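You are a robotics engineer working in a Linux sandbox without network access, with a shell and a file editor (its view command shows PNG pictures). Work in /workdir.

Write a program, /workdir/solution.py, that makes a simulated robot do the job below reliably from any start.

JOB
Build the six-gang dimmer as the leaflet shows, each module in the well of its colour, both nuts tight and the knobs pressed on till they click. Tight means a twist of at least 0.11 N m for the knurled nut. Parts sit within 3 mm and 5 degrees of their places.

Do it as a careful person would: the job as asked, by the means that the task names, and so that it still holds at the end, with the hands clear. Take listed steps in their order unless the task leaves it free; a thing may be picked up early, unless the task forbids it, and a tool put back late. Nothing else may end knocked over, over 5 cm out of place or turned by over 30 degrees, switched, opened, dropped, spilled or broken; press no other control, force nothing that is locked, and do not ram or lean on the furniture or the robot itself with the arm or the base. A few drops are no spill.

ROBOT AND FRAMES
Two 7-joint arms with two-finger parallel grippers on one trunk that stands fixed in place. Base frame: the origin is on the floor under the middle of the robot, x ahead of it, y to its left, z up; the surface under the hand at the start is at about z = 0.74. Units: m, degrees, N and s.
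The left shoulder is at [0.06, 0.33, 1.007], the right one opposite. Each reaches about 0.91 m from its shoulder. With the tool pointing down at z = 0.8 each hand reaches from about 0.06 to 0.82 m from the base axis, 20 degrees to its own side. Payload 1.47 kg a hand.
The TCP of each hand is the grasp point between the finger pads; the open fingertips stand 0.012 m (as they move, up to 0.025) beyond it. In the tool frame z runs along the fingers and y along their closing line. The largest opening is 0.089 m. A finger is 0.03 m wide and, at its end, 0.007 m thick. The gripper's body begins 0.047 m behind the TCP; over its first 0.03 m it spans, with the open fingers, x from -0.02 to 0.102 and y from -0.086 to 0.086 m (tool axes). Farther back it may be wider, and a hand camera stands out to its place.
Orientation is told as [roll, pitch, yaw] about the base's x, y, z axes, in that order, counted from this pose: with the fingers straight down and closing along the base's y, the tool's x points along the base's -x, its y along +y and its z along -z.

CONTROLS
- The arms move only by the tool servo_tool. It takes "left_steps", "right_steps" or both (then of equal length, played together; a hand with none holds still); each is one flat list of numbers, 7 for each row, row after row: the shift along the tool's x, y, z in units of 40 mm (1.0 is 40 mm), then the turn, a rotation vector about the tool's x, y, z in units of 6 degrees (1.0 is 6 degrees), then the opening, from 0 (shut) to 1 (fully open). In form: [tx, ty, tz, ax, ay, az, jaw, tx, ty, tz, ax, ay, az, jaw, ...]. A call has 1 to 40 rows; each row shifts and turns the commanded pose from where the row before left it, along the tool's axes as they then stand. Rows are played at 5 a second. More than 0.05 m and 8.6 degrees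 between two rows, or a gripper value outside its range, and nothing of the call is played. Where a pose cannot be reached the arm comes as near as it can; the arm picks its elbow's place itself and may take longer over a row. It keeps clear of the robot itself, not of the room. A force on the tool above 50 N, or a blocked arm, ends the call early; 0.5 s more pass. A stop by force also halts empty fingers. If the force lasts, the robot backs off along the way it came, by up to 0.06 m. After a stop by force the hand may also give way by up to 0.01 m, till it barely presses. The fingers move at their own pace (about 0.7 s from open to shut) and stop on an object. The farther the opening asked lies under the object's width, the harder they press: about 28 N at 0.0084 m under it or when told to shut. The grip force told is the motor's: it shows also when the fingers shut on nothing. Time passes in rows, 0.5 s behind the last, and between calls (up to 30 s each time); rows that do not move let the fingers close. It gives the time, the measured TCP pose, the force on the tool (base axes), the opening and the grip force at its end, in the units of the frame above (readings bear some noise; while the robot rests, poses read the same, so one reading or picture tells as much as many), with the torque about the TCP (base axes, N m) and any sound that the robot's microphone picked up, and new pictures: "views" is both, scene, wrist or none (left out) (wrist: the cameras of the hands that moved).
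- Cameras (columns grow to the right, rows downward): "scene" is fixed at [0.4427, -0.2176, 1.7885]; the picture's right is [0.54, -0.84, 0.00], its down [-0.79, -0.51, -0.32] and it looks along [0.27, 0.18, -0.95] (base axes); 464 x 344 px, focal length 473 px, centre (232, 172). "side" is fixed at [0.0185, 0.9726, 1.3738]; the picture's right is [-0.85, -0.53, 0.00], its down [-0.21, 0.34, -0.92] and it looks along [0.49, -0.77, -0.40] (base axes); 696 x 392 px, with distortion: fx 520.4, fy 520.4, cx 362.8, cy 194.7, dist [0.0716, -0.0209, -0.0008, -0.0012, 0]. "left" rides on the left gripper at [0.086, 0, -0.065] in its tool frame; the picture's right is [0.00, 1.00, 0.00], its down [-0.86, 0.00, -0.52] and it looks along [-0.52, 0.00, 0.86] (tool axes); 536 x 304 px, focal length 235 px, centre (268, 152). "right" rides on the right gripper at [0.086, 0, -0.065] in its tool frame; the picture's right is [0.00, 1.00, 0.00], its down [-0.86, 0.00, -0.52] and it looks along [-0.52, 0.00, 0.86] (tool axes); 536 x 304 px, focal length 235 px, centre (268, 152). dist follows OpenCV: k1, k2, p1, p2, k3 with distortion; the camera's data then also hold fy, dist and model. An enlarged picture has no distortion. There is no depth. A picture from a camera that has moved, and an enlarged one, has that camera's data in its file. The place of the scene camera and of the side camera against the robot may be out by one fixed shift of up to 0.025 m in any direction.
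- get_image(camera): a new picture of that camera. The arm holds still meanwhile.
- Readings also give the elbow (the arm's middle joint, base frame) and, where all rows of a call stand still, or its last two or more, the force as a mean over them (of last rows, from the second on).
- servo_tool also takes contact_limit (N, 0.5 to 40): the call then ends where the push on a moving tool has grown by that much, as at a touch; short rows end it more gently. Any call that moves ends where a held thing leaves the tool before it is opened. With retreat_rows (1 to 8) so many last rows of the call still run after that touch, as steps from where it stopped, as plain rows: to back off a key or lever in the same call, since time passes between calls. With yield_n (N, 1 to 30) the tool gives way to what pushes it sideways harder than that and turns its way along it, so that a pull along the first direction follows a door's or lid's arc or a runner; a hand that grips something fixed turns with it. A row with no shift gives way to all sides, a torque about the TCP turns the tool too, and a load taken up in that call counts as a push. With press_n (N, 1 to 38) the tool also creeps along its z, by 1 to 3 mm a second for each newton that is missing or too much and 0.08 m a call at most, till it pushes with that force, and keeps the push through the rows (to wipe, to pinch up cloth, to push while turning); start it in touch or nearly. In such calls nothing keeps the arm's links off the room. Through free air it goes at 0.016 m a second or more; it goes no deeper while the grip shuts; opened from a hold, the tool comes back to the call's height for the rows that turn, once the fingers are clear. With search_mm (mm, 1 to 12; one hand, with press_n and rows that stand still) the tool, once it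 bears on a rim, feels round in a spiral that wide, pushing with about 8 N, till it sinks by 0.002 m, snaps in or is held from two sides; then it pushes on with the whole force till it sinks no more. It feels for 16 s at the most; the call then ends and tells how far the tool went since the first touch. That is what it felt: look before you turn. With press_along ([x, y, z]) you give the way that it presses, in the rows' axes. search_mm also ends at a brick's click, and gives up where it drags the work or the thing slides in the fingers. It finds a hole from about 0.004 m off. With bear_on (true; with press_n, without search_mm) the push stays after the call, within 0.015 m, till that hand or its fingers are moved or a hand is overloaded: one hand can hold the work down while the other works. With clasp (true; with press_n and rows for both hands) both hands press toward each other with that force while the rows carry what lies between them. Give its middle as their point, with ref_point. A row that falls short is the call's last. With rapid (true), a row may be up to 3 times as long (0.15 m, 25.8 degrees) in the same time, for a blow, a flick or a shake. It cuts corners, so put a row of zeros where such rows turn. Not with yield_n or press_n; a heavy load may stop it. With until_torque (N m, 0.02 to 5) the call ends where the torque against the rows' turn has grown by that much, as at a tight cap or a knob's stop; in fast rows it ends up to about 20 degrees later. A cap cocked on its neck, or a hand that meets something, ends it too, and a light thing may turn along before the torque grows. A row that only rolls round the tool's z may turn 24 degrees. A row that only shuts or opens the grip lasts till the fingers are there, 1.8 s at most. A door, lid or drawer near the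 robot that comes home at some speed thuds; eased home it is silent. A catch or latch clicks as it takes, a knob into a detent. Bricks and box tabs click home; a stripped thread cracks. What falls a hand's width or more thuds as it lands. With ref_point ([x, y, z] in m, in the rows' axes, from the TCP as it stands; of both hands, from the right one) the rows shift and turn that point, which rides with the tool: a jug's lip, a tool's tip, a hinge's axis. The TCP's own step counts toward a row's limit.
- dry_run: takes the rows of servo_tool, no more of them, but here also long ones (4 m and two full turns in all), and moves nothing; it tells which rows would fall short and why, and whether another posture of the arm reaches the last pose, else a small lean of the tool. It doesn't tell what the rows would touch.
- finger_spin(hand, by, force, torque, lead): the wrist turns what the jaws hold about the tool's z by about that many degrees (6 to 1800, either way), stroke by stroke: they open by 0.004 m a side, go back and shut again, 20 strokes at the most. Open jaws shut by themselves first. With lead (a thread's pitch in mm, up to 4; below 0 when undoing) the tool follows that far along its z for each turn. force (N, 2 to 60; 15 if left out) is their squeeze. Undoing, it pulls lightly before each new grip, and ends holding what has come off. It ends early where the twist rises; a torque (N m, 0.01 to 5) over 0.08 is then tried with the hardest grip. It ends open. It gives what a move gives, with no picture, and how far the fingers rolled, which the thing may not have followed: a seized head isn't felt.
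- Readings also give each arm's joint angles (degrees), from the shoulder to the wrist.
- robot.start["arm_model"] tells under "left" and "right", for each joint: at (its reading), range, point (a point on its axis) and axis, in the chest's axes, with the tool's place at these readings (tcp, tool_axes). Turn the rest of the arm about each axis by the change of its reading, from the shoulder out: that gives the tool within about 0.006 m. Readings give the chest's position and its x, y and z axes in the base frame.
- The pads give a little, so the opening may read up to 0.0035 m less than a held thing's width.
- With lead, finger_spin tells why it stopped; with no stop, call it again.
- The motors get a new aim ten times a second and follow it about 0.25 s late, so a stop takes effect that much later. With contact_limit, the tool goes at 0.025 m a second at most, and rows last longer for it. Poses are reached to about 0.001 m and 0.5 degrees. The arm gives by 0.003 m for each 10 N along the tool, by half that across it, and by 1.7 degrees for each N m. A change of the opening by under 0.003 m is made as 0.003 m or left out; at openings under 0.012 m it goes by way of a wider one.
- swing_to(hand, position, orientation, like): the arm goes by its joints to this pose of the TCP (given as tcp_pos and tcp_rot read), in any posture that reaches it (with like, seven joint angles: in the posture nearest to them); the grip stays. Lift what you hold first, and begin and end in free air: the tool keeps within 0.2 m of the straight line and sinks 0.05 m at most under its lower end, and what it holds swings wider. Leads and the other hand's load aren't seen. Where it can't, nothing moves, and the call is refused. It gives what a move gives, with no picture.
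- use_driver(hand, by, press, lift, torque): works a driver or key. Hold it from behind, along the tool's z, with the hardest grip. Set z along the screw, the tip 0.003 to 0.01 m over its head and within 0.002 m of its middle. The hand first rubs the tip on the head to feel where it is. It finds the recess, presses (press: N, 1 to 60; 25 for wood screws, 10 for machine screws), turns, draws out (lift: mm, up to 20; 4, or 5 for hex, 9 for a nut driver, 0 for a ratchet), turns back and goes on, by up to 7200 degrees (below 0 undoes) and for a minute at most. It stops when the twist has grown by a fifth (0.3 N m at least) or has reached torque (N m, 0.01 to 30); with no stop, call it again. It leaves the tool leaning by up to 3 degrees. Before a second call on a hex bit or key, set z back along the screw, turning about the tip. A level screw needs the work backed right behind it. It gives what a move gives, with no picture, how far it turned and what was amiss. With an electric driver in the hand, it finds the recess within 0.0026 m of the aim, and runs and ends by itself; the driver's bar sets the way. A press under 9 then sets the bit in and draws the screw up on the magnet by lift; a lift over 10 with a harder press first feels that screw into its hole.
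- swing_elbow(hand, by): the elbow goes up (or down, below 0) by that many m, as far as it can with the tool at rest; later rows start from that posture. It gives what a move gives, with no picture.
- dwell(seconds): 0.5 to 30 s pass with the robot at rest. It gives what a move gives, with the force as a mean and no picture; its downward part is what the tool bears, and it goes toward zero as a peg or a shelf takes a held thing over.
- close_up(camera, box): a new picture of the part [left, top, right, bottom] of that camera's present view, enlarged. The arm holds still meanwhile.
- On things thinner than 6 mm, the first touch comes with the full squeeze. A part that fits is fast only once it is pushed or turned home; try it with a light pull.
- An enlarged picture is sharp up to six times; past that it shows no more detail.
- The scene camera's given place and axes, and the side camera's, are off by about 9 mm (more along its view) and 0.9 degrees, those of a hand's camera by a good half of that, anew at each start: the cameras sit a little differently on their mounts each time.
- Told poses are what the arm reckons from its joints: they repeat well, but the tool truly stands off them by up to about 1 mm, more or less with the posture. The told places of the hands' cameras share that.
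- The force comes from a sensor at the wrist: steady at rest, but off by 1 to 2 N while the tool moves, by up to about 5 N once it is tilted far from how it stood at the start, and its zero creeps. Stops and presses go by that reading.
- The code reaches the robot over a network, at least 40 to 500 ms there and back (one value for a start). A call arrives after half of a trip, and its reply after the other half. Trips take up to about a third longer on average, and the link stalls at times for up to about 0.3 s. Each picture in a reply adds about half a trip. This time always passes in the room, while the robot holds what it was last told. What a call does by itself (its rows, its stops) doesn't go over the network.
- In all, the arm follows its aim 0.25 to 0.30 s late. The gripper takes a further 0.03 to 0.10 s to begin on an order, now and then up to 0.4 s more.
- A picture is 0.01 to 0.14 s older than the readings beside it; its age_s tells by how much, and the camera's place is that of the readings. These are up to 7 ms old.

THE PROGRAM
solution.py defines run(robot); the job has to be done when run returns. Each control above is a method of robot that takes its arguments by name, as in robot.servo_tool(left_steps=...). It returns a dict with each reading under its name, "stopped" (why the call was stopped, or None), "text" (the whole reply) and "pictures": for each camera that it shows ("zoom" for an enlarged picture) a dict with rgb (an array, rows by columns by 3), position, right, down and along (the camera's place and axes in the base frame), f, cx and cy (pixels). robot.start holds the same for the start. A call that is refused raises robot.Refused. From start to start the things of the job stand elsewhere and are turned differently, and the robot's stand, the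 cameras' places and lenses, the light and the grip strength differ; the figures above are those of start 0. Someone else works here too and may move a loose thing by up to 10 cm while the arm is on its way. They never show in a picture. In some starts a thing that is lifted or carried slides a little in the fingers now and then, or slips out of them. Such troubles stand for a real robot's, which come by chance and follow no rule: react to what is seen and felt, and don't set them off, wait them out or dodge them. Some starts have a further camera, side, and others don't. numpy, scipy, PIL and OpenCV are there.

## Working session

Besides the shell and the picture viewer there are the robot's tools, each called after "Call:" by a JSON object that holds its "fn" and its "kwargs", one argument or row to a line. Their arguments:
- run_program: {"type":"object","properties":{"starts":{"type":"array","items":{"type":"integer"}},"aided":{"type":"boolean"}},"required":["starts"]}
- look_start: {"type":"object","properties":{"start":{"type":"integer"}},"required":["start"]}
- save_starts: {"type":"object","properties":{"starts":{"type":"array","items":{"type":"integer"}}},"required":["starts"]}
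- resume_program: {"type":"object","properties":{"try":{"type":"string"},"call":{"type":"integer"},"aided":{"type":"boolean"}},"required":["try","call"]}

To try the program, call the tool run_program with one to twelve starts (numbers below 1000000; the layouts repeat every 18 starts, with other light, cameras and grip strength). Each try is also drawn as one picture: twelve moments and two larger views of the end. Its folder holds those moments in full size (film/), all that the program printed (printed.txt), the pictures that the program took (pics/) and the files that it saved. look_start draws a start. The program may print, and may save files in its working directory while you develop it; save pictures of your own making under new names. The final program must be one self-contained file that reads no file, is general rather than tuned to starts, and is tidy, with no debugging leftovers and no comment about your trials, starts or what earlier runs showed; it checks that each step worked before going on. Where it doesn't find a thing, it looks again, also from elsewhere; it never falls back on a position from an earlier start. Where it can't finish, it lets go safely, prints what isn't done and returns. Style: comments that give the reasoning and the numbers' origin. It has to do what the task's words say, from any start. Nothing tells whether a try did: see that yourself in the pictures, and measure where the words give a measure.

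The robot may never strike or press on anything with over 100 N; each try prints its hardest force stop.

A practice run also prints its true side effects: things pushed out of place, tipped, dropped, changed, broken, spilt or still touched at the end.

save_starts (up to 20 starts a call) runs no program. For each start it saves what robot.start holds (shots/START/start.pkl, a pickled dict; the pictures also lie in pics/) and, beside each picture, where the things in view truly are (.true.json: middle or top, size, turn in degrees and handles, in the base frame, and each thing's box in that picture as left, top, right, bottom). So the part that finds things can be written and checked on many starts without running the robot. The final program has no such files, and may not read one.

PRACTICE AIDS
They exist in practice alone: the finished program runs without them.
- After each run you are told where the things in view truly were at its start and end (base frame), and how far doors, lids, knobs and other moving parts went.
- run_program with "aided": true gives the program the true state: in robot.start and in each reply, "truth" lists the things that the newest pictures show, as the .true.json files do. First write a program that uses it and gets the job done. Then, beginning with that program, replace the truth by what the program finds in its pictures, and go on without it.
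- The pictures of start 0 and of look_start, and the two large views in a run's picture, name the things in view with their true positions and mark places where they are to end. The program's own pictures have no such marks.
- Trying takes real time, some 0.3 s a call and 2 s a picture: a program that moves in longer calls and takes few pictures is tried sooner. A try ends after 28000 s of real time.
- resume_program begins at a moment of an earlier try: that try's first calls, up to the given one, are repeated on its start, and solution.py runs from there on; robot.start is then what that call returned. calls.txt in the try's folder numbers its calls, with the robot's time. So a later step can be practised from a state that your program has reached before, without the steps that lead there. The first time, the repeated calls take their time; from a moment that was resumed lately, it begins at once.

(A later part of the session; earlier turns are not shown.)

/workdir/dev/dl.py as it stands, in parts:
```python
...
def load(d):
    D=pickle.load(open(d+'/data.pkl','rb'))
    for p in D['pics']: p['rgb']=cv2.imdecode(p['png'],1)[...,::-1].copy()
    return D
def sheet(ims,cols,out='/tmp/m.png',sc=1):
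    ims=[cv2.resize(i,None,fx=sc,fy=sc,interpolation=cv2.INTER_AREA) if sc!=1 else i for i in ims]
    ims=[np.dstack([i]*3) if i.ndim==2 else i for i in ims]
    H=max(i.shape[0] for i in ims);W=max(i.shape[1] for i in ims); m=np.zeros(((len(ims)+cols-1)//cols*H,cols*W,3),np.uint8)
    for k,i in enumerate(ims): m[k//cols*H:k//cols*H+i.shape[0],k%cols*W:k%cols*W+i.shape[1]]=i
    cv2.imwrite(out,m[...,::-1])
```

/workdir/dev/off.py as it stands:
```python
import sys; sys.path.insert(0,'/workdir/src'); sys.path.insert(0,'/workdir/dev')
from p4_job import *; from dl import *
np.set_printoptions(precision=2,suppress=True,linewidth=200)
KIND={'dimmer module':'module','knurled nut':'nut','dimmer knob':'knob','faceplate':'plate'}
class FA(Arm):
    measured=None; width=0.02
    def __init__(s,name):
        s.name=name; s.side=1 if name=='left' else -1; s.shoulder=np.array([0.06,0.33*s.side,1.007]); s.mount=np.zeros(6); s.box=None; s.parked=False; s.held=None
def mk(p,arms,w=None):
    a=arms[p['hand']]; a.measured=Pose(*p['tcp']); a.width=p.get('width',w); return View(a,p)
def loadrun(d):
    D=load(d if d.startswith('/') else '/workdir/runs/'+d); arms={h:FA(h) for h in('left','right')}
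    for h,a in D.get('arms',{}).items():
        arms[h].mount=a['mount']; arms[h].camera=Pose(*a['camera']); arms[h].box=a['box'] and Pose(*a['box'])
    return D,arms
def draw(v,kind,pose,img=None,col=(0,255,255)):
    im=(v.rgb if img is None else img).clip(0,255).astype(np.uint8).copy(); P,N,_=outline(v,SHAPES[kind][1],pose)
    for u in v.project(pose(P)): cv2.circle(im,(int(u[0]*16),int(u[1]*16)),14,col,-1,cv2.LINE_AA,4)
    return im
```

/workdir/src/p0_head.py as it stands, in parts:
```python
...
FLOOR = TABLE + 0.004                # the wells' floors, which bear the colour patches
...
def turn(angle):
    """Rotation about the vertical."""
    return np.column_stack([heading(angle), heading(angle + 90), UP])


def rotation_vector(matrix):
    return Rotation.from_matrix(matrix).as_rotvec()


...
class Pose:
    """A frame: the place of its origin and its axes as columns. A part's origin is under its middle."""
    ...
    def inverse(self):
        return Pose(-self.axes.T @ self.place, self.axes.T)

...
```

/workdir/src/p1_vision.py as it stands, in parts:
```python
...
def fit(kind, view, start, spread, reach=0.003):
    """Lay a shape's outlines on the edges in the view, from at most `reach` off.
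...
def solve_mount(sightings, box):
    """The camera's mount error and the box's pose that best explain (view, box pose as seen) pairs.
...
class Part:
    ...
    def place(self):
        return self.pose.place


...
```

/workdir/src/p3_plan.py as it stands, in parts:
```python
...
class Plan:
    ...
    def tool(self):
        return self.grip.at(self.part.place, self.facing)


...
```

```bash
cd /workdir/dev; cat > t10.py <<'EOF'
from off import *
import glob,collections
R=collections.defaultdict(list)
for d in sorted(glob.glob('/workdir/runs/02[45]*')):
    if d.endswith('start11'): continue
    D,arms=loadrun(d); P=D['pics']
    for i,p in enumerate(P[:-1]):
        if p['tag'].endswith('take/see_held') and P[i+1]['tag'].endswith('insert/see_held'):
            kind=p['fits'][0]['kind']; out=[]; qs=[]
            for q in (p,P[i+1]):
                v=mk(q,arms); tool=Pose(*q['tcp']); held=Pose(*q['held'])
                pose,qq=fit(kind,v,tool@held,(0.004,0.0003,0.004,0,0.05*(kind=='module'),0),0.009)
                dd=(tool@held).inverse()@pose; out.append(np.append(dd.place*1000,np.degrees(rotation_vector(dd.axes))[1])); qs.append(qq)
            df=out[1]-out[0]; R[kind].append(np.concatenate([out[0],df]))
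            if abs(df[:3]).max()>0.9 or abs(df[3])>1.5 or min(qs)<0.5: print(d[-11:],kind,i,'%.0f'%p['time'],np.round(qs,2),out[0],df)
for k,v in R.items():
    v=np.array(v); print(k,len(v),'med',np.median(v,0),'mad',1.48*np.median(abs(v-np.median(v,0)),0))
EOF
python t10.py
```

```text
/024_start0 module 36 183 [0.95 0.95] [ 0.88 -0.35  0.24 -0.  ] [-1.1  -0.66  0.25  0.07]
/024_start0 module 51 276 [0.96 0.95] [ 0.11 -0.02 -0.07 -0.27] [-1.08 -0.92  0.38  0.07]
/024_start0 nut 61 339 [0.72 0.95] [ 1.15 -0.46  2.47  0.  ] [-3.67 -0.34 -3.48  0.  ]
/024_start0 knob 69 728 [0.91 0.85] [-0.6  -0.51 -0.36  0.  ] [-1.24 -0.52 -0.55  0.  ]
/024_start0 knob 73 765 [0.93 0.87] [-0.85 -0.76 -0.42  0.  ] [-0.99 -0.29 -0.63  0.  ]
/024_start0 knob 85 887 [0.97 0.95] [-0.7  -0.1  -1.05  0.  ] [0.56 0.46 1.77 0.  ]
024_start12 module 38 165 [0.95 0.93] [ 0.21 -0.7   0.22  0.05] [-1.96 -0.14 -0.1   0.48]
024_start12 module 53 258 [0.83 0.91] [-0.58  0.02 -0.3   0.72] [-1.87 -1.03  0.31  0.09]
024_start12 module 62 342 [0.76 0.77] [-0.56 -1.5  -0.22  0.84] [-0.14  0.38 -2.33 -0.01]
024_start12 module 66 393 [0.89 0.81] [ 0.22 -1.43 -0.07  0.75] [-1.04  0.44  0.11  0.28]
024_start12 module 74 495 [0.65 0.64] [-0.29 -1.38  0.14  0.78] [-0.95  0.39 -0.14  0.2 ]
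/024_start2 nut 67 442 [0.68 0.95] [0.64 0.25 1.28 0.  ] [-2.9   0.71 -3.51  0.  ]
/024_start2 nut 74 685 [0.84 0.95] [0.75 0.44 1.61 0.  ] [-0.97  0.18 -1.88  0.  ]
/024_start2 knob 86 975 [1.   0.96] [-0.24  0.13  0.36  0.  ] [-0.06  1.02 -0.6   0.  ]
/024_start8 module 46 247 [0.95 0.95] [-0.26 -0.71 -0.57  0.02] [-1.04  0.36  0.41  0.44]
/025_start1 module 31 159 [0.94 0.94] [ 0.64 -0.49 -0.07  0.15] [-0.51  1.28 -0.25  0.01]
/025_start1 module 36 192 [0.91 0.94] [ 0.23 -0.61 -0.11  0.58] [-0.44  1.16  0.22 -0.48]
/025_start1 nut 70 404 [0.94 1.  ] [2.14 0.08 2.3  0.  ] [-4.61  0.47 -4.93  0.  ]
/025_start1 nut 77 634 [1. 1.] [ 1.57 -0.04  2.39  0.  ] [-3.06 -0.14 -3.    0.  ]
025_start10 module 26 122 [0.95 0.97] [ 0.14 -1.26 -0.1  -0.13] [-1.04  0.4   0.08  0.41]
025_start10 module 36 178 [0.94 0.95] [-0.26 -1.06 -0.64 -0.03] [-2.01  0.24  0.86  0.25]
025_start10 module 41 211 [0.95 0.95] [ 0.11 -0.64 -0.15 -0.75] [-2.18 -0.27 -0.04  0.75]
025_start10 nut 70 364 [0.84 0.84] [1.49 0.32 1.99 0.  ] [-2.93  0.31 -2.25  0.  ]
025_start10 nut 74 580 [0.84 0.89] [ 2.27 -0.01  2.98  0.  ] [-1.93  0.53 -1.49  0.  ]
025_start10 knob 84 849 [0.83 0.85] [-1.02 -1.38 -0.85  0.  ] [-1.33  0.81  0.17  0.  ]
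025_start10 knob 88 885 [0.87 0.83] [-1.34 -1.4  -1.06  0.  ] [-1.28  0.42  0.2   0.  ]
025_start10 knob 100 996 [0.95 0.97] [-1.41  0.29 -1.59  0.  ] [1.17 0.87 1.76 0.  ]
025_start13 module 31 145 [0.94 0.95] [-0.13  0.75 -0.79 -0.2 ] [-0.18 -0.92 -0.1   0.27]
025_start13 module 41 200 [0.95 0.95] [-0.03  1.15 -0.75 -0.11] [ 0.48 -1.32  0.25  0.13]
025_start13 nut 73 384 [1.   0.95] [1.53 0.15 2.2  0.  ] [-2.84 -0.11 -2.94  0.  ]
025_start13 nut 77 592 [0.95 0.95] [1.88 0.35 2.65 0.  ] [-3.61  0.22 -2.66  0.  ]
025_start13 knob 102 970 [0.87 0.85] [-0.36  0.43  0.03  0.  ] [-0.94 -0.18 -0.33  0.  ]
025_start13 knob 110 1040 [0.91 0.83] [-0.15  0.54  0.14  0.  ] [-1.06 -0.21 -0.39  0.  ]
025_start13 knob 118 1112 [0.89 0.87] [-0.88  0.72 -1.33  0.  ] [ 0.23 -0.24  1.73  0.  ]
025_start14 module 26 125 [0.94 0.94] [ 0.35  0.   -0.11  0.09] [-0.97  0.17  0.31  0.39]
025_start14 module 41 232 [0.95 0.94] [ 0.31 -0.09  0.23  0.05] [-0.95  0.3  -0.29  0.29]
025_start14 module 79 409 [0.95 0.95] [-0.1   0.25 -1.16  0.06] [ 1.41 -1.12 -0.49 -2.18]
025_start14 nut 95 500 [1. 1.] [ 1.81 -0.14  1.89  0.  ] [-4.74  0.05 -3.67  0.  ]
025_start14 nut 99 719 [1.   0.95] [1.1  0.15 2.04 0.  ] [-1.52 -0.05 -1.34  0.  ]
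025_start14 knob 110 988 [0.96 0.59] [-1.58  0.43 -1.34  0.  ] [ 1.46 -0.46  1.8   0.  ]
025_start14 knob 122 1111 [0.87 0.77] [-0.36  0.1  -0.06  0.  ] [-1.33 -0.05 -0.71  0.  ]
025_start14 knob 126 1150 [0.9  0.88] [-0.55  0.15 -0.85  0.  ] [-0.08  0.02  1.39  0.  ]
025_start15 module 41 216 [0.94 0.94] [-0.53  0.44 -0.91 -0.39] [ 2.18 -0.47  0.16  0.3 ]
025_start15 module 46 254 [0.99 0.95] [-0.67  0.43 -1.07 -0.74] [ 2.17 -0.7  -0.12  0.29]
025_start15 nut 70 396 [0.79 1.  ] [1.36 0.52 1.45 0.  ] [-1.91 -0.43 -2.6   0.  ]
025_start15 nut 77 654 [0.92 1.  ] [2.72 0.35 3.83 0.  ] [-3.77 -0.08 -2.7   0.  ]
025_start15 knob 84 879 [0.9  0.85] [0.4  0.58 1.1  0.  ] [-0.94 -0.22 -0.04  0.  ]
025_start15 knob 88 922 [0.93 0.94] [-1.34  1.08 -1.79  0.  ] [ 0.36 -1.04 -0.18  0.  ]
025_start15 knob 92 960 [0.98 0.56] [-1.51  0.92 -2.02  0.  ] [ 2.83 -0.89  2.09  0.  ]
025_start15 knob 96 996 [0.95 0.98] [-1.5   0.79 -2.01  0.  ] [ 0.31 -0.95  0.03  0.  ]
025_start15 knob 100 1042 [0.97 0.98] [-0.53  0.9   0.64  0.  ] [-1.43 -0.63 -0.94  0.  ]
025_start15 knob 104 1081 [0.92 0.88] [-1.02  0.76 -0.51  0.  ] [-0.27 -0.7   1.5   0.  ]
025_start17 module 69 286 [0.96 0.95] [-0.21  0.28 -0.24 -0.26] [ 1.   -0.18 -0.08  0.26]
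025_start17 nut 93 415 [0.89 1.  ] [1.6  0.16 2.18 0.  ] [-3.98 -0.32 -3.96  0.  ]
025_start17 nut 97 626 [1.   0.95] [1.99 0.04 2.63 0.  ] [-2.35 -0.2  -1.61  0.  ]
025_start17 knob 141 983 [0.97 0.75] [-0.77  0.65 -0.76  0.  ] [ 0.97 -0.26 -0.25  0.  ]
025_start17 knob 170 1120 [0.84 0.46] [-0.25  0.54  0.31  0.  ] [ 0.05 -0.62 -0.2   0.  ]
/025_start4 module 41 204 [0.94 0.94] [ 0.07 -0.66 -1.06 -0.17] [-1.37  1.25 -0.26  0.7 ]
/025_start4 module 57 308 [0.95 0.95] [-0.59 -0.29 -1.22  0.38] [-1.06  0.53  0.08  0.02]
/025_start4 nut 73 381 [0.79 1.  ] [ 0.9  -0.32  1.93  0.  ] [-3.57 -0.07 -3.59  0.  ]
/025_start4 nut 80 618 [0.95 1.  ] [ 1.54 -0.41  2.28  0.  ] [-1.84  0.05 -1.62  0.  ]
/025_start4 knob 106 1022 [0.89 0.88] [-0.67 -0.43 -0.95  0.  ] [0.64 0.06 0.94 0.  ]
/025_start5 module 31 143 [0.95 0.94] [-0.06  0.02 -0.69 -0.07] [-0.05  1.2  -0.08  0.08]
/025_start5 module 36 171 [0.95 0.92] [ 0.12 -0.09 -0.72 -0.03] [ 0.22  0.93 -0.15  0.08]
/025_start5 module 41 199 [0.93 0.94] [-0.58 -0.62 -0.97  0.29] [-1.73  1.92 -0.13 -0.16]
/025_start5 module 46 247 [0.94 0.94] [-0.34 -0.9  -0.85 -0.32] [-0.82  1.73 -0.1   0.36]
/025_start5 nut 70 380 [0.95 0.95] [1.37 0.25 1.28 0.  ] [-3.42  0.53 -3.04  0.  ]
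/025_start5 nut 77 596 [0.95 0.85] [ 2.26 -0.07  2.2   0.  ] [-3.12  0.77 -2.92  0.  ]
/025_start5 knob 83 796 [0.83 0.85] [-0.22 -0.28 -0.55  0.  ] [-0.64  1.32 -0.71  0.  ]
/025_start5 knob 91 870 [0.96 0.95] [-0.63 -0.04 -0.48  0.  ] [ 1.03 -0.34  0.01  0.  ]
/025_start5 knob 95 911 [0.96 0.98] [-0.1  -0.11 -0.91  0.  ] [-0.71  1.19 -0.57  0.  ]
/025_start5 knob 99 948 [0.88 0.83] [-0.53 -0.28 -1.77  0.  ] [0.37 1.36 0.86 0.  ]
/025_start5 knob 103 988 [0.9  0.79] [-0.68 -0.34 -1.86  0.  ] [ 1.24 -0.29  1.51  0.  ]
/025_start6 module 41 204 [0.95 0.94] [ 0.04  0.06 -0.04  0.09] [ 0.79  1.03 -0.52 -0.28]
/025_start7 module 31 142 [0.94 0.94] [-0.25  0.93 -0.49  0.38] [ 1.7  -0.84  0.39 -0.04]
/025_start7 module 36 174 [0.97 0.94] [ 0.45  0.34  0.27 -0.46] [-1.6  -0.15 -0.24  0.92]
/025_start7 module 43 238 [0.95 0.95] [ 0.    0.79 -0.65 -0.01] [ 0.83 -0.91 -0.33  0.03]
/025_start7 module 48 267 [0.95 0.94] [ 0.12  0.93 -0.6   0.21] [ 0.52 -1.05 -0.33  0.39]
/025_start7 module 58 321 [0.95 0.95] [-0.08  0.79 -0.22 -0.2 ] [ 0.36 -0.96 -0.42  0.2 ]
/025_start7 nut 74 397 [0.84 1.  ] [2.07 0.36 2.26 0.  ] [-2.29 -0.17 -2.54  0.  ]
/025_start7 nut 81 618 [0.94 0.94] [1.06 0.33 2.07 0.  ] [-2.96 -0.12 -2.51  0.  ]
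/025_start7 knob 92 878 [0.92 0.92] [-0.81  0.52  0.17  0.  ] [-1.23 -0.55 -0.95  0.  ]
/025_start7 knob 96 912 [0.94 0.94] [-0.28  0.28  0.11  0.  ] [-0.9  -0.19 -0.87  0.  ]
/025_start7 knob 100 948 [0.93 0.89] [-0.58  1.24 -0.57  0.  ] [ 0.9  -1.08  0.19  0.  ]
/025_start7 knob 107 1015 [0.91 0.91] [-0.12  0.27  0.13  0.  ] [-1.11 -0.2  -0.59  0.  ]
/025_start7 knob 111 1052 [0.9  0.98] [-0.66  0.14  0.15  0.  ] [-1.09 -0.19 -0.06  0.  ]
/025_start9 module 36 216 [0.95 0.94] [-0.97  0.02 -1.17  0.34] [-0.34 -1.18  0.34 -0.07]
/025_start9 module 41 250 [0.94 0.97] [-0.56 -1.   -0.81 -0.31] [ 0.16 -0.3  -5.37 -0.77]
/025_start9 module 65 364 [0.94 0.95] [ 0.03 -0.73 -1.07 -0.09] [-0.03 -0.31 -4.85  0.18]
/025_start9 module 114 628 [0.97 0.95] [-0.15  0.1  -1.06 -0.03] [-0.87 -1.08  0.51  0.04]
/025_start9 nut 163 931 [0.98 0.74] [ 1.26 -0.41  1.01  0.  ] [-3.13 -0.22 -0.95  0.  ]
/025_start9 nut 167 1170 [0.98 1.  ] [ 1.54 -0.13  1.79  0.  ] [-2.87  0.43 -1.62  0.  ]
/025_start9 knob 174 1413 [0.87 0.87] [-0.85  0.04 -0.59  0.  ] [-1.14  0.53 -0.79  0.  ]
/025_start9 knob 178 1462 [0.89 0.84] [-0.91 -0.3  -1.46  0.  ] [-1.07 -0.87  0.27  0.  ]
/025_start9 knob 207 1600 [0.89 0.81] [-1.02  0.07 -1.36  0.  ] [-0.69 -0.94  0.83  0.  ]
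/025_start9 knob 215 1694 [0.98 1.  ] [-1.05 -0.42 -0.77  0.  ] [-0.71  0.64 -0.94  0.  ]
module 98 med [-0.02 -0.05 -0.21  0.07 -0.16 -0.06 -0.07  0.1 ] mad [0.34 0.78 0.63 0.28 0.61 0.64 0.27 0.24]
nut 24 med [ 1.53  0.12  2.13  0.   -2.95 -0.06 -2.63  0.  ] mad [0.6  0.33 0.44 0.   0.98 0.29 1.28 0.  ]
knob 71 med [-0.63  0.1  -0.42  0.   -0.16 -0.03 -0.2   0.  ] mad [0.58 0.58 0.84 0.   0.85 0.66 0.58 0.  ]
```

```bash
cd /workdir/dev; python - <<'EOF'
from off import *
D,arms=loadrun('025_start15')
for i in (41,42,46,47):
    p=D['pics'][i]; print(i,p['slip']*1000,p['f'],p['cx'],p['cy'],p.get('age_s'),p['width'], (Pose(*p['tcp']).inverse()@mk(p,arms).told).place*1000, np.degrees(rotation_vector((Pose(*p['tcp']).inverse()@mk(p,arms).told).axes)))
sheet([D['pics'][i]['rgb'] for i in (41,42,46,47)],2)
EOF
```

```text
41 [ 0.72  1.18 -0.15 -0.07 -1.57 -1.25] 704.6 287.5 24.7 0.045 0.0381 [ 85.29  -0.33 -63.85] [-24.41 -24.44  87.57]
42 [-0.79  1.28  0.2   2.19 -0.12 -0.1 ] 704.6 287.5 24.7 0.034 0.0381 [ 87.48  -0.09 -64.21] [-24.42 -24.28  87.54]
46 [ 0.9   1.16  0.05 -0.24 -1.84 -1.38] 696.8 287.2 24.7 0.043 0.0381 [ 85.16  -0.34 -64.05] [-24.4  -24.46  87.57]
47 [-0.41  1.13  0.1   2.07  0.22 -1.69] 696.8 287.2 24.7 0.023 0.0381 [ 87.33   0.28 -64.1 ] [-24.39 -24.33  87.62]
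```

View /tmp/m.png

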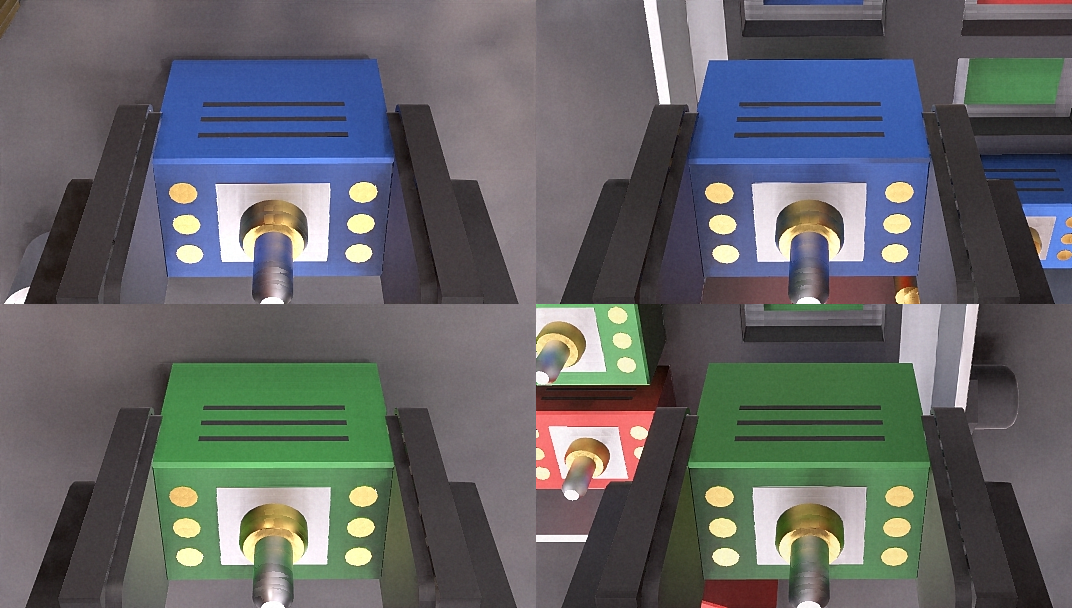

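```bash
cd /workdir/dev; cat > t11.py <<'EOF'
from off import *
import glob,pickle
for d in sorted(glob.glob('/workdir/runs/02[45]*')):
    D=pickle.load(open(d+'/data.pkl','rb'))
    for h in('left','right'):
        P=[p for p in D['pics'][2:] if p['hand']==h]
        A=np.vstack([np.hstack([p['tcp'][1],np.eye(3)]) for p in P]); b=np.concatenate([np.array(p['position'])-p['tcp'][0] for p in P])
        x=np.linalg.lstsq(A,b,rcond=None)[0]; r=(A@x-b).reshape(-1,3)
        x0=np.linalg.lstsq(A[:,:3],b,rcond=None)[0]; r0=(A[:,:3]@x0-b).reshape(-1,3)
        print(d[-11:],h[0],len(P),'C',x[:3]*1000,'delta',x[3:]*1000,'rms',r.std(0)*1000,'nodelta',np.sqrt((r0**2).mean(0))*1000)
EOF
python t11.py; cat ../start0/pics/000_left.json; grep -n "left\" rides" -r ../start0 | head -2
```

```text
/024_start0 l 32 C [ 86.3   -0.03 -64.89] delta [ 0.36 -0.2  -0.  ] rms [0.17 0.14 0.17] nodelta [0.3  0.23 0.18]
/024_start0 r 57 C [ 86.34  -0.06 -64.54] delta [ 0.63 -0.24 -0.36] rms [0.13 0.15 0.17] nodelta [0.45 0.32 0.19]
024_start12 l 19 C [ 86.26  -0.03 -64.63] delta [ 0.34 -0.5   0.31] rms [0.14 0.17 0.14] nodelta [0.36 0.4  0.18]
024_start12 r 63 C [ 86.31   0.01 -64.58] delta [ 0.51 -0.81 -0.7 ] rms [0.16 0.17 0.19] nodelta [0.49 0.51 0.19]
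/024_start2 l 16 C [ 86.36   0.02 -64.72] delta [-0.31 -0.05  0.11] rms [0.16 0.14 0.19] nodelta [0.28 0.15 0.2 ]
/024_start2 r 85 C [ 86.36  -0.   -64.83] delta [-0.62 -0.13 -0.66] rms [0.16 0.14 0.16] nodelta [0.42 0.33 0.2 ]
/024_start8 l 34 C [ 86.3    0.11 -64.82] delta [ 0.31 -0.18 -0.05] rms [0.13 0.18 0.15] nodelta [0.22 0.25 0.16]
/024_start8 r 48 C [ 86.35   0.02 -64.61] delta [ 0.51 -0.45 -0.49] rms [0.14 0.13 0.15] nodelta [0.39 0.38 0.16]
/025_start1 l 51 C [ 86.32  -0.01 -64.9 ] delta [-0.29 -0.25 -0.03] rms [0.16 0.17 0.19] nodelta [0.28 0.25 0.19]
/025_start1 r 59 C [ 86.37  -0.02 -64.55] delta [-0.53 -0.45 -0.43] rms [0.17 0.19 0.15] nodelta [0.45 0.45 0.16]
025_start10 l 44 C [ 86.27  -0.01 -64.75] delta [ 0.05 -0.31  0.07] rms [0.16 0.23 0.16] nodelta [0.19 0.29 0.16]
025_start10 r 62 C [ 86.26  -0.05 -64.76] delta [ 0.12 -0.63 -0.55] rms [0.14 0.14 0.18] nodelta [0.32 0.4  0.18]
025_start11 l 24 C [ 86.35  -0.04 -64.52] delta [-0.14 -0.34  0.25] rms [0.15 0.14 0.13] nodelta [0.2  0.25 0.13]
025_start11 r 72 C [ 86.34  -0.05 -64.79] delta [-0.24 -0.65 -0.57] rms [0.18 0.16 0.18] nodelta [0.4  0.54 0.19]
025_start13 l 77 C [ 86.29   0.04 -64.62] delta [0.18 0.37 0.25] rms [0.16 0.15 0.17] nodelta [0.23 0.27 0.17]
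025_start13 r 47 C [ 86.35   0.01 -64.84] delta [ 0.29  0.69 -0.74] rms [0.16 0.16 0.16] nodelta [0.39 0.51 0.22]
025_start14 l 85 C [ 86.25   0.02 -64.62] delta [0.13 0.34 0.2 ] rms [0.16 0.15 0.17] nodelta [0.24 0.28 0.17]
025_start14 r 47 C [ 86.34  -0.07 -64.78] delta [ 0.2   0.62 -0.59] rms [0.16 0.18 0.16] nodelta [0.35 0.39 0.17]
025_start15 l 65 C [ 86.25  -0.   -64.66] delta [0.1  0.49 0.24] rms [0.19 0.15 0.16] nodelta [0.29 0.28 0.16]
025_start15 r 45 C [ 86.33  -0.02 -64.86] delta [ 0.06  1.01 -0.95] rms [0.19 0.17 0.23] nodelta [0.44 0.73 0.27]
025_start17 l 135 C [ 86.36   0.02 -64.57] delta [-0.31  0.34  0.2 ] rms [0.14 0.18 0.15] nodelta [0.28 0.3  0.17]
025_start17 r 55 C [ 86.39   0.03 -64.76] delta [-0.47  0.45 -0.58] rms [0.16 0.17 0.18] nodelta [0.39 0.41 0.2 ]
/025_start4 l 60 C [ 86.36  -0.01 -64.61] delta [-0.22 -0.29  0.19] rms [0.16 0.18 0.15] nodelta [0.24 0.25 0.15]
/025_start4 r 52 C [ 86.32   0.04 -64.46] delta [-0.33 -0.53 -0.29] rms [0.16 0.16 0.18] nodelta [0.33 0.41 0.19]
/025_start5 l 34 C [ 85.88  -0.06 -63.82] delta [-0.41 -0.39  0.39] rms [0.14 0.16 0.15] nodelta [0.31 0.33 0.16]
/025_start5 r 75 C [ 86.31   0.   -64.78] delta [-0.68 -0.7  -0.89] rms [0.14 0.2  0.15] nodelta [0.55 0.58 0.22]
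/025_start6 l 54 C [ 86.28   0.03 -64.71] delta [-0.45 -0.04  0.22] rms [0.16 0.17 0.21] nodelta [0.3  0.22 0.22]
/025_start6 r 73 C [ 86.29  -0.07 -64.56] delta [-0.84 -0.1  -0.5 ] rms [0.16 0.18 0.15] nodelta [0.52 0.4  0.19]
/025_start7 l 68 C [ 86.28   0.01 -64.59] delta [-0.01  0.53  0.33] rms [0.14 0.16 0.16] nodelta [0.29 0.34 0.17]
/025_start7 r 49 C [ 86.32  -0.02 -64.66] delta [-0.04  0.87 -0.71] rms [0.16 0.2  0.17] nodelta [0.42 0.51 0.17]
/025_start9 l 73 C [ 86.28  -0.04 -64.66] delta [0.44 0.08 0.23] rms [0.15 0.22 0.17] nodelta [0.27 0.31 0.17]
/025_start9 r 155 C [ 86.29  -0.01 -64.63] delta [ 0.74  0.24 -0.51] rms [0.18 0.17 0.15] nodelta [0.52 0.35 0.21]
{"position": [0.3499, 0.1552, 1.0877], "right": [-0.0003, 1.0, 0.0005], "down": [0.8565, -0.0001, 0.5162], "along": [0.5162, 0.0005, -0.8565], "f": 235.3, "cx": 268.0, "cy": 152.0, "age_s": 0.039}
```

```bash
cd /workdir/dev; cat > t10.py <<'EOF'
from off import *
import glob,collections
R=collections.defaultdict(list)
for d in sorted(glob.glob('/workdir/runs/02[45]*')):
    if d.endswith('start11'): continue
    D,arms=loadrun(d); P=D['pics']; delta={}
    for h in arms:
        Q=[p for p in P[2:] if p['hand']==h and p['tag'].startswith('learn')]
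        A=np.vstack([np.hstack([p['tcp'][1],np.eye(3)]) for p in Q]); b=np.concatenate([np.array(p['position'])-p['tcp'][0] for p in Q])
        x=np.linalg.lstsq(A,b,rcond=None)[0]; delta[h]=x[3:]
        arms[h].mount=np.zeros(6)
        S=[(mk(p,arms),Pose(*p['fits'][0]['pose'])) for p in Q if p['tag'].endswith('calibrate')]
        arms[h].mount=solve_mount(S,Pose((*np.mean([s[1].place[:2] for s in S],0),FLOOR),turn(S[0][1].yaw)))[0]
        R['delta'].append(np.append(x[:3]*1000,0))
    for i,p in enumerate(P[:-1]):
        if p['tag'].endswith('take/see_held') and P[i+1]['tag'].endswith('insert/see_held'):
            kind=p['fits'][0]['kind']; h=p['hand']
            ins=P[i-1]; f=ins['fits'][0]; part,q0=fit(kind,mk(ins,arms),Pose(*f['start']),(0.005,0.005,0,0,0,0.1*(kind=='module')),0.005)
            tool=Pose(p['tcp'][0]+delta[h],p['tcp'][1]); x,_,z=tool.inverse()(part.place); held=Pose((x,0,z),p['held'][1])
            pose,q1=fit(kind,mk(p,arms),tool@held,(0.003,0.0003,0,0,0,0),0.005); d1=((tool@held).inverse()@pose).place*1000
            q=P[i+1]; tool=Pose(q['tcp'][0]+delta[h],q['tcp'][1])
            pose,q2=fit(kind,mk(q,arms),tool@held,(0.0002,0.0003,0.005,0,0,0),0.009); d2=((tool@held).inverse()@pose).place*1000
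            R[kind].append([d1[0],d1[1],q1,d2[1],d2[2],q2])
            if abs(d1[0])>1.2 or abs(d2[2])>1.5 or min(q1,q2)<0.5: print(d[-11:],kind,i,'%.0f'%p['time'],np.array(R[kind][-1]))
for k,v in R.items():
    v=np.array(v); print(k,len(v),'med',np.median(v,0),'mad',1.48*np.median(abs(v-np.median(v,0)),0),'min',v.min(0))
EOF
python t10.py
```

```text
024_start12 module 62 342 [ 0.22 -0.82  0.89 -0.89 -2.63  0.97]
/024_start2 nut 67 442 [-0.6   0.12  0.63  0.03  0.04  0.47]
/025_start1 module 41 230 [ 1.91  0.18  0.95 -0.   -1.19  0.94]
/025_start1 nut 70 404 [-0.05 -0.03  0.74  0.18 -0.12  0.47]
025_start10 nut 74 580 [-1.59  0.26  0.55  0.52  1.21  0.89]
025_start14 module 79 409 [ 0.43 -0.11  0.95 -0.65 -1.97  0.95]
025_start15 nut 77 654 [-0.36 -0.06  0.58  0.15  1.55  1.  ]
025_start15 knob 104 1081 [-0.74  0.24  0.85 -0.13  1.62  0.93]
025_start17 knob 170 1120 [-0.45  0.4   0.8   0.36  0.13  0.42]
/025_start9 module 41 250 [-0.   -0.55  0.94 -0.59 -5.87  0.93]
/025_start9 module 65 364 [ 0.99 -0.28  0.94 -0.35 -5.99  0.95]
delta 30 med [ 86.31  -0.   -64.67   0.  ] mad [0.08 0.06 0.23 0.  ] min [ 85.87  -0.14 -65.03   0.  ]
module 98 med [ 0.21 -0.02  0.95 -0.03 -0.16  0.95] mad [0.41 0.37 0.01 0.47 0.54 0.01] min [-0.82 -1.03  0.81 -0.92 -5.99  0.76]
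nut 24 med [-0.44  0.07  0.68  0.06  0.83  0.83] mad [0.35 0.16 0.16 0.17 0.62 0.18] min [-1.59 -0.49  0.53 -0.35 -0.12  0.47]
knob 71 med [-0.37  0.08  0.89  0.05  0.26  0.91] mad [0.31 0.29 0.09 0.3  0.59 0.08] min [-1.01 -0.98  0.72 -0.95 -1.04  0.42]
```

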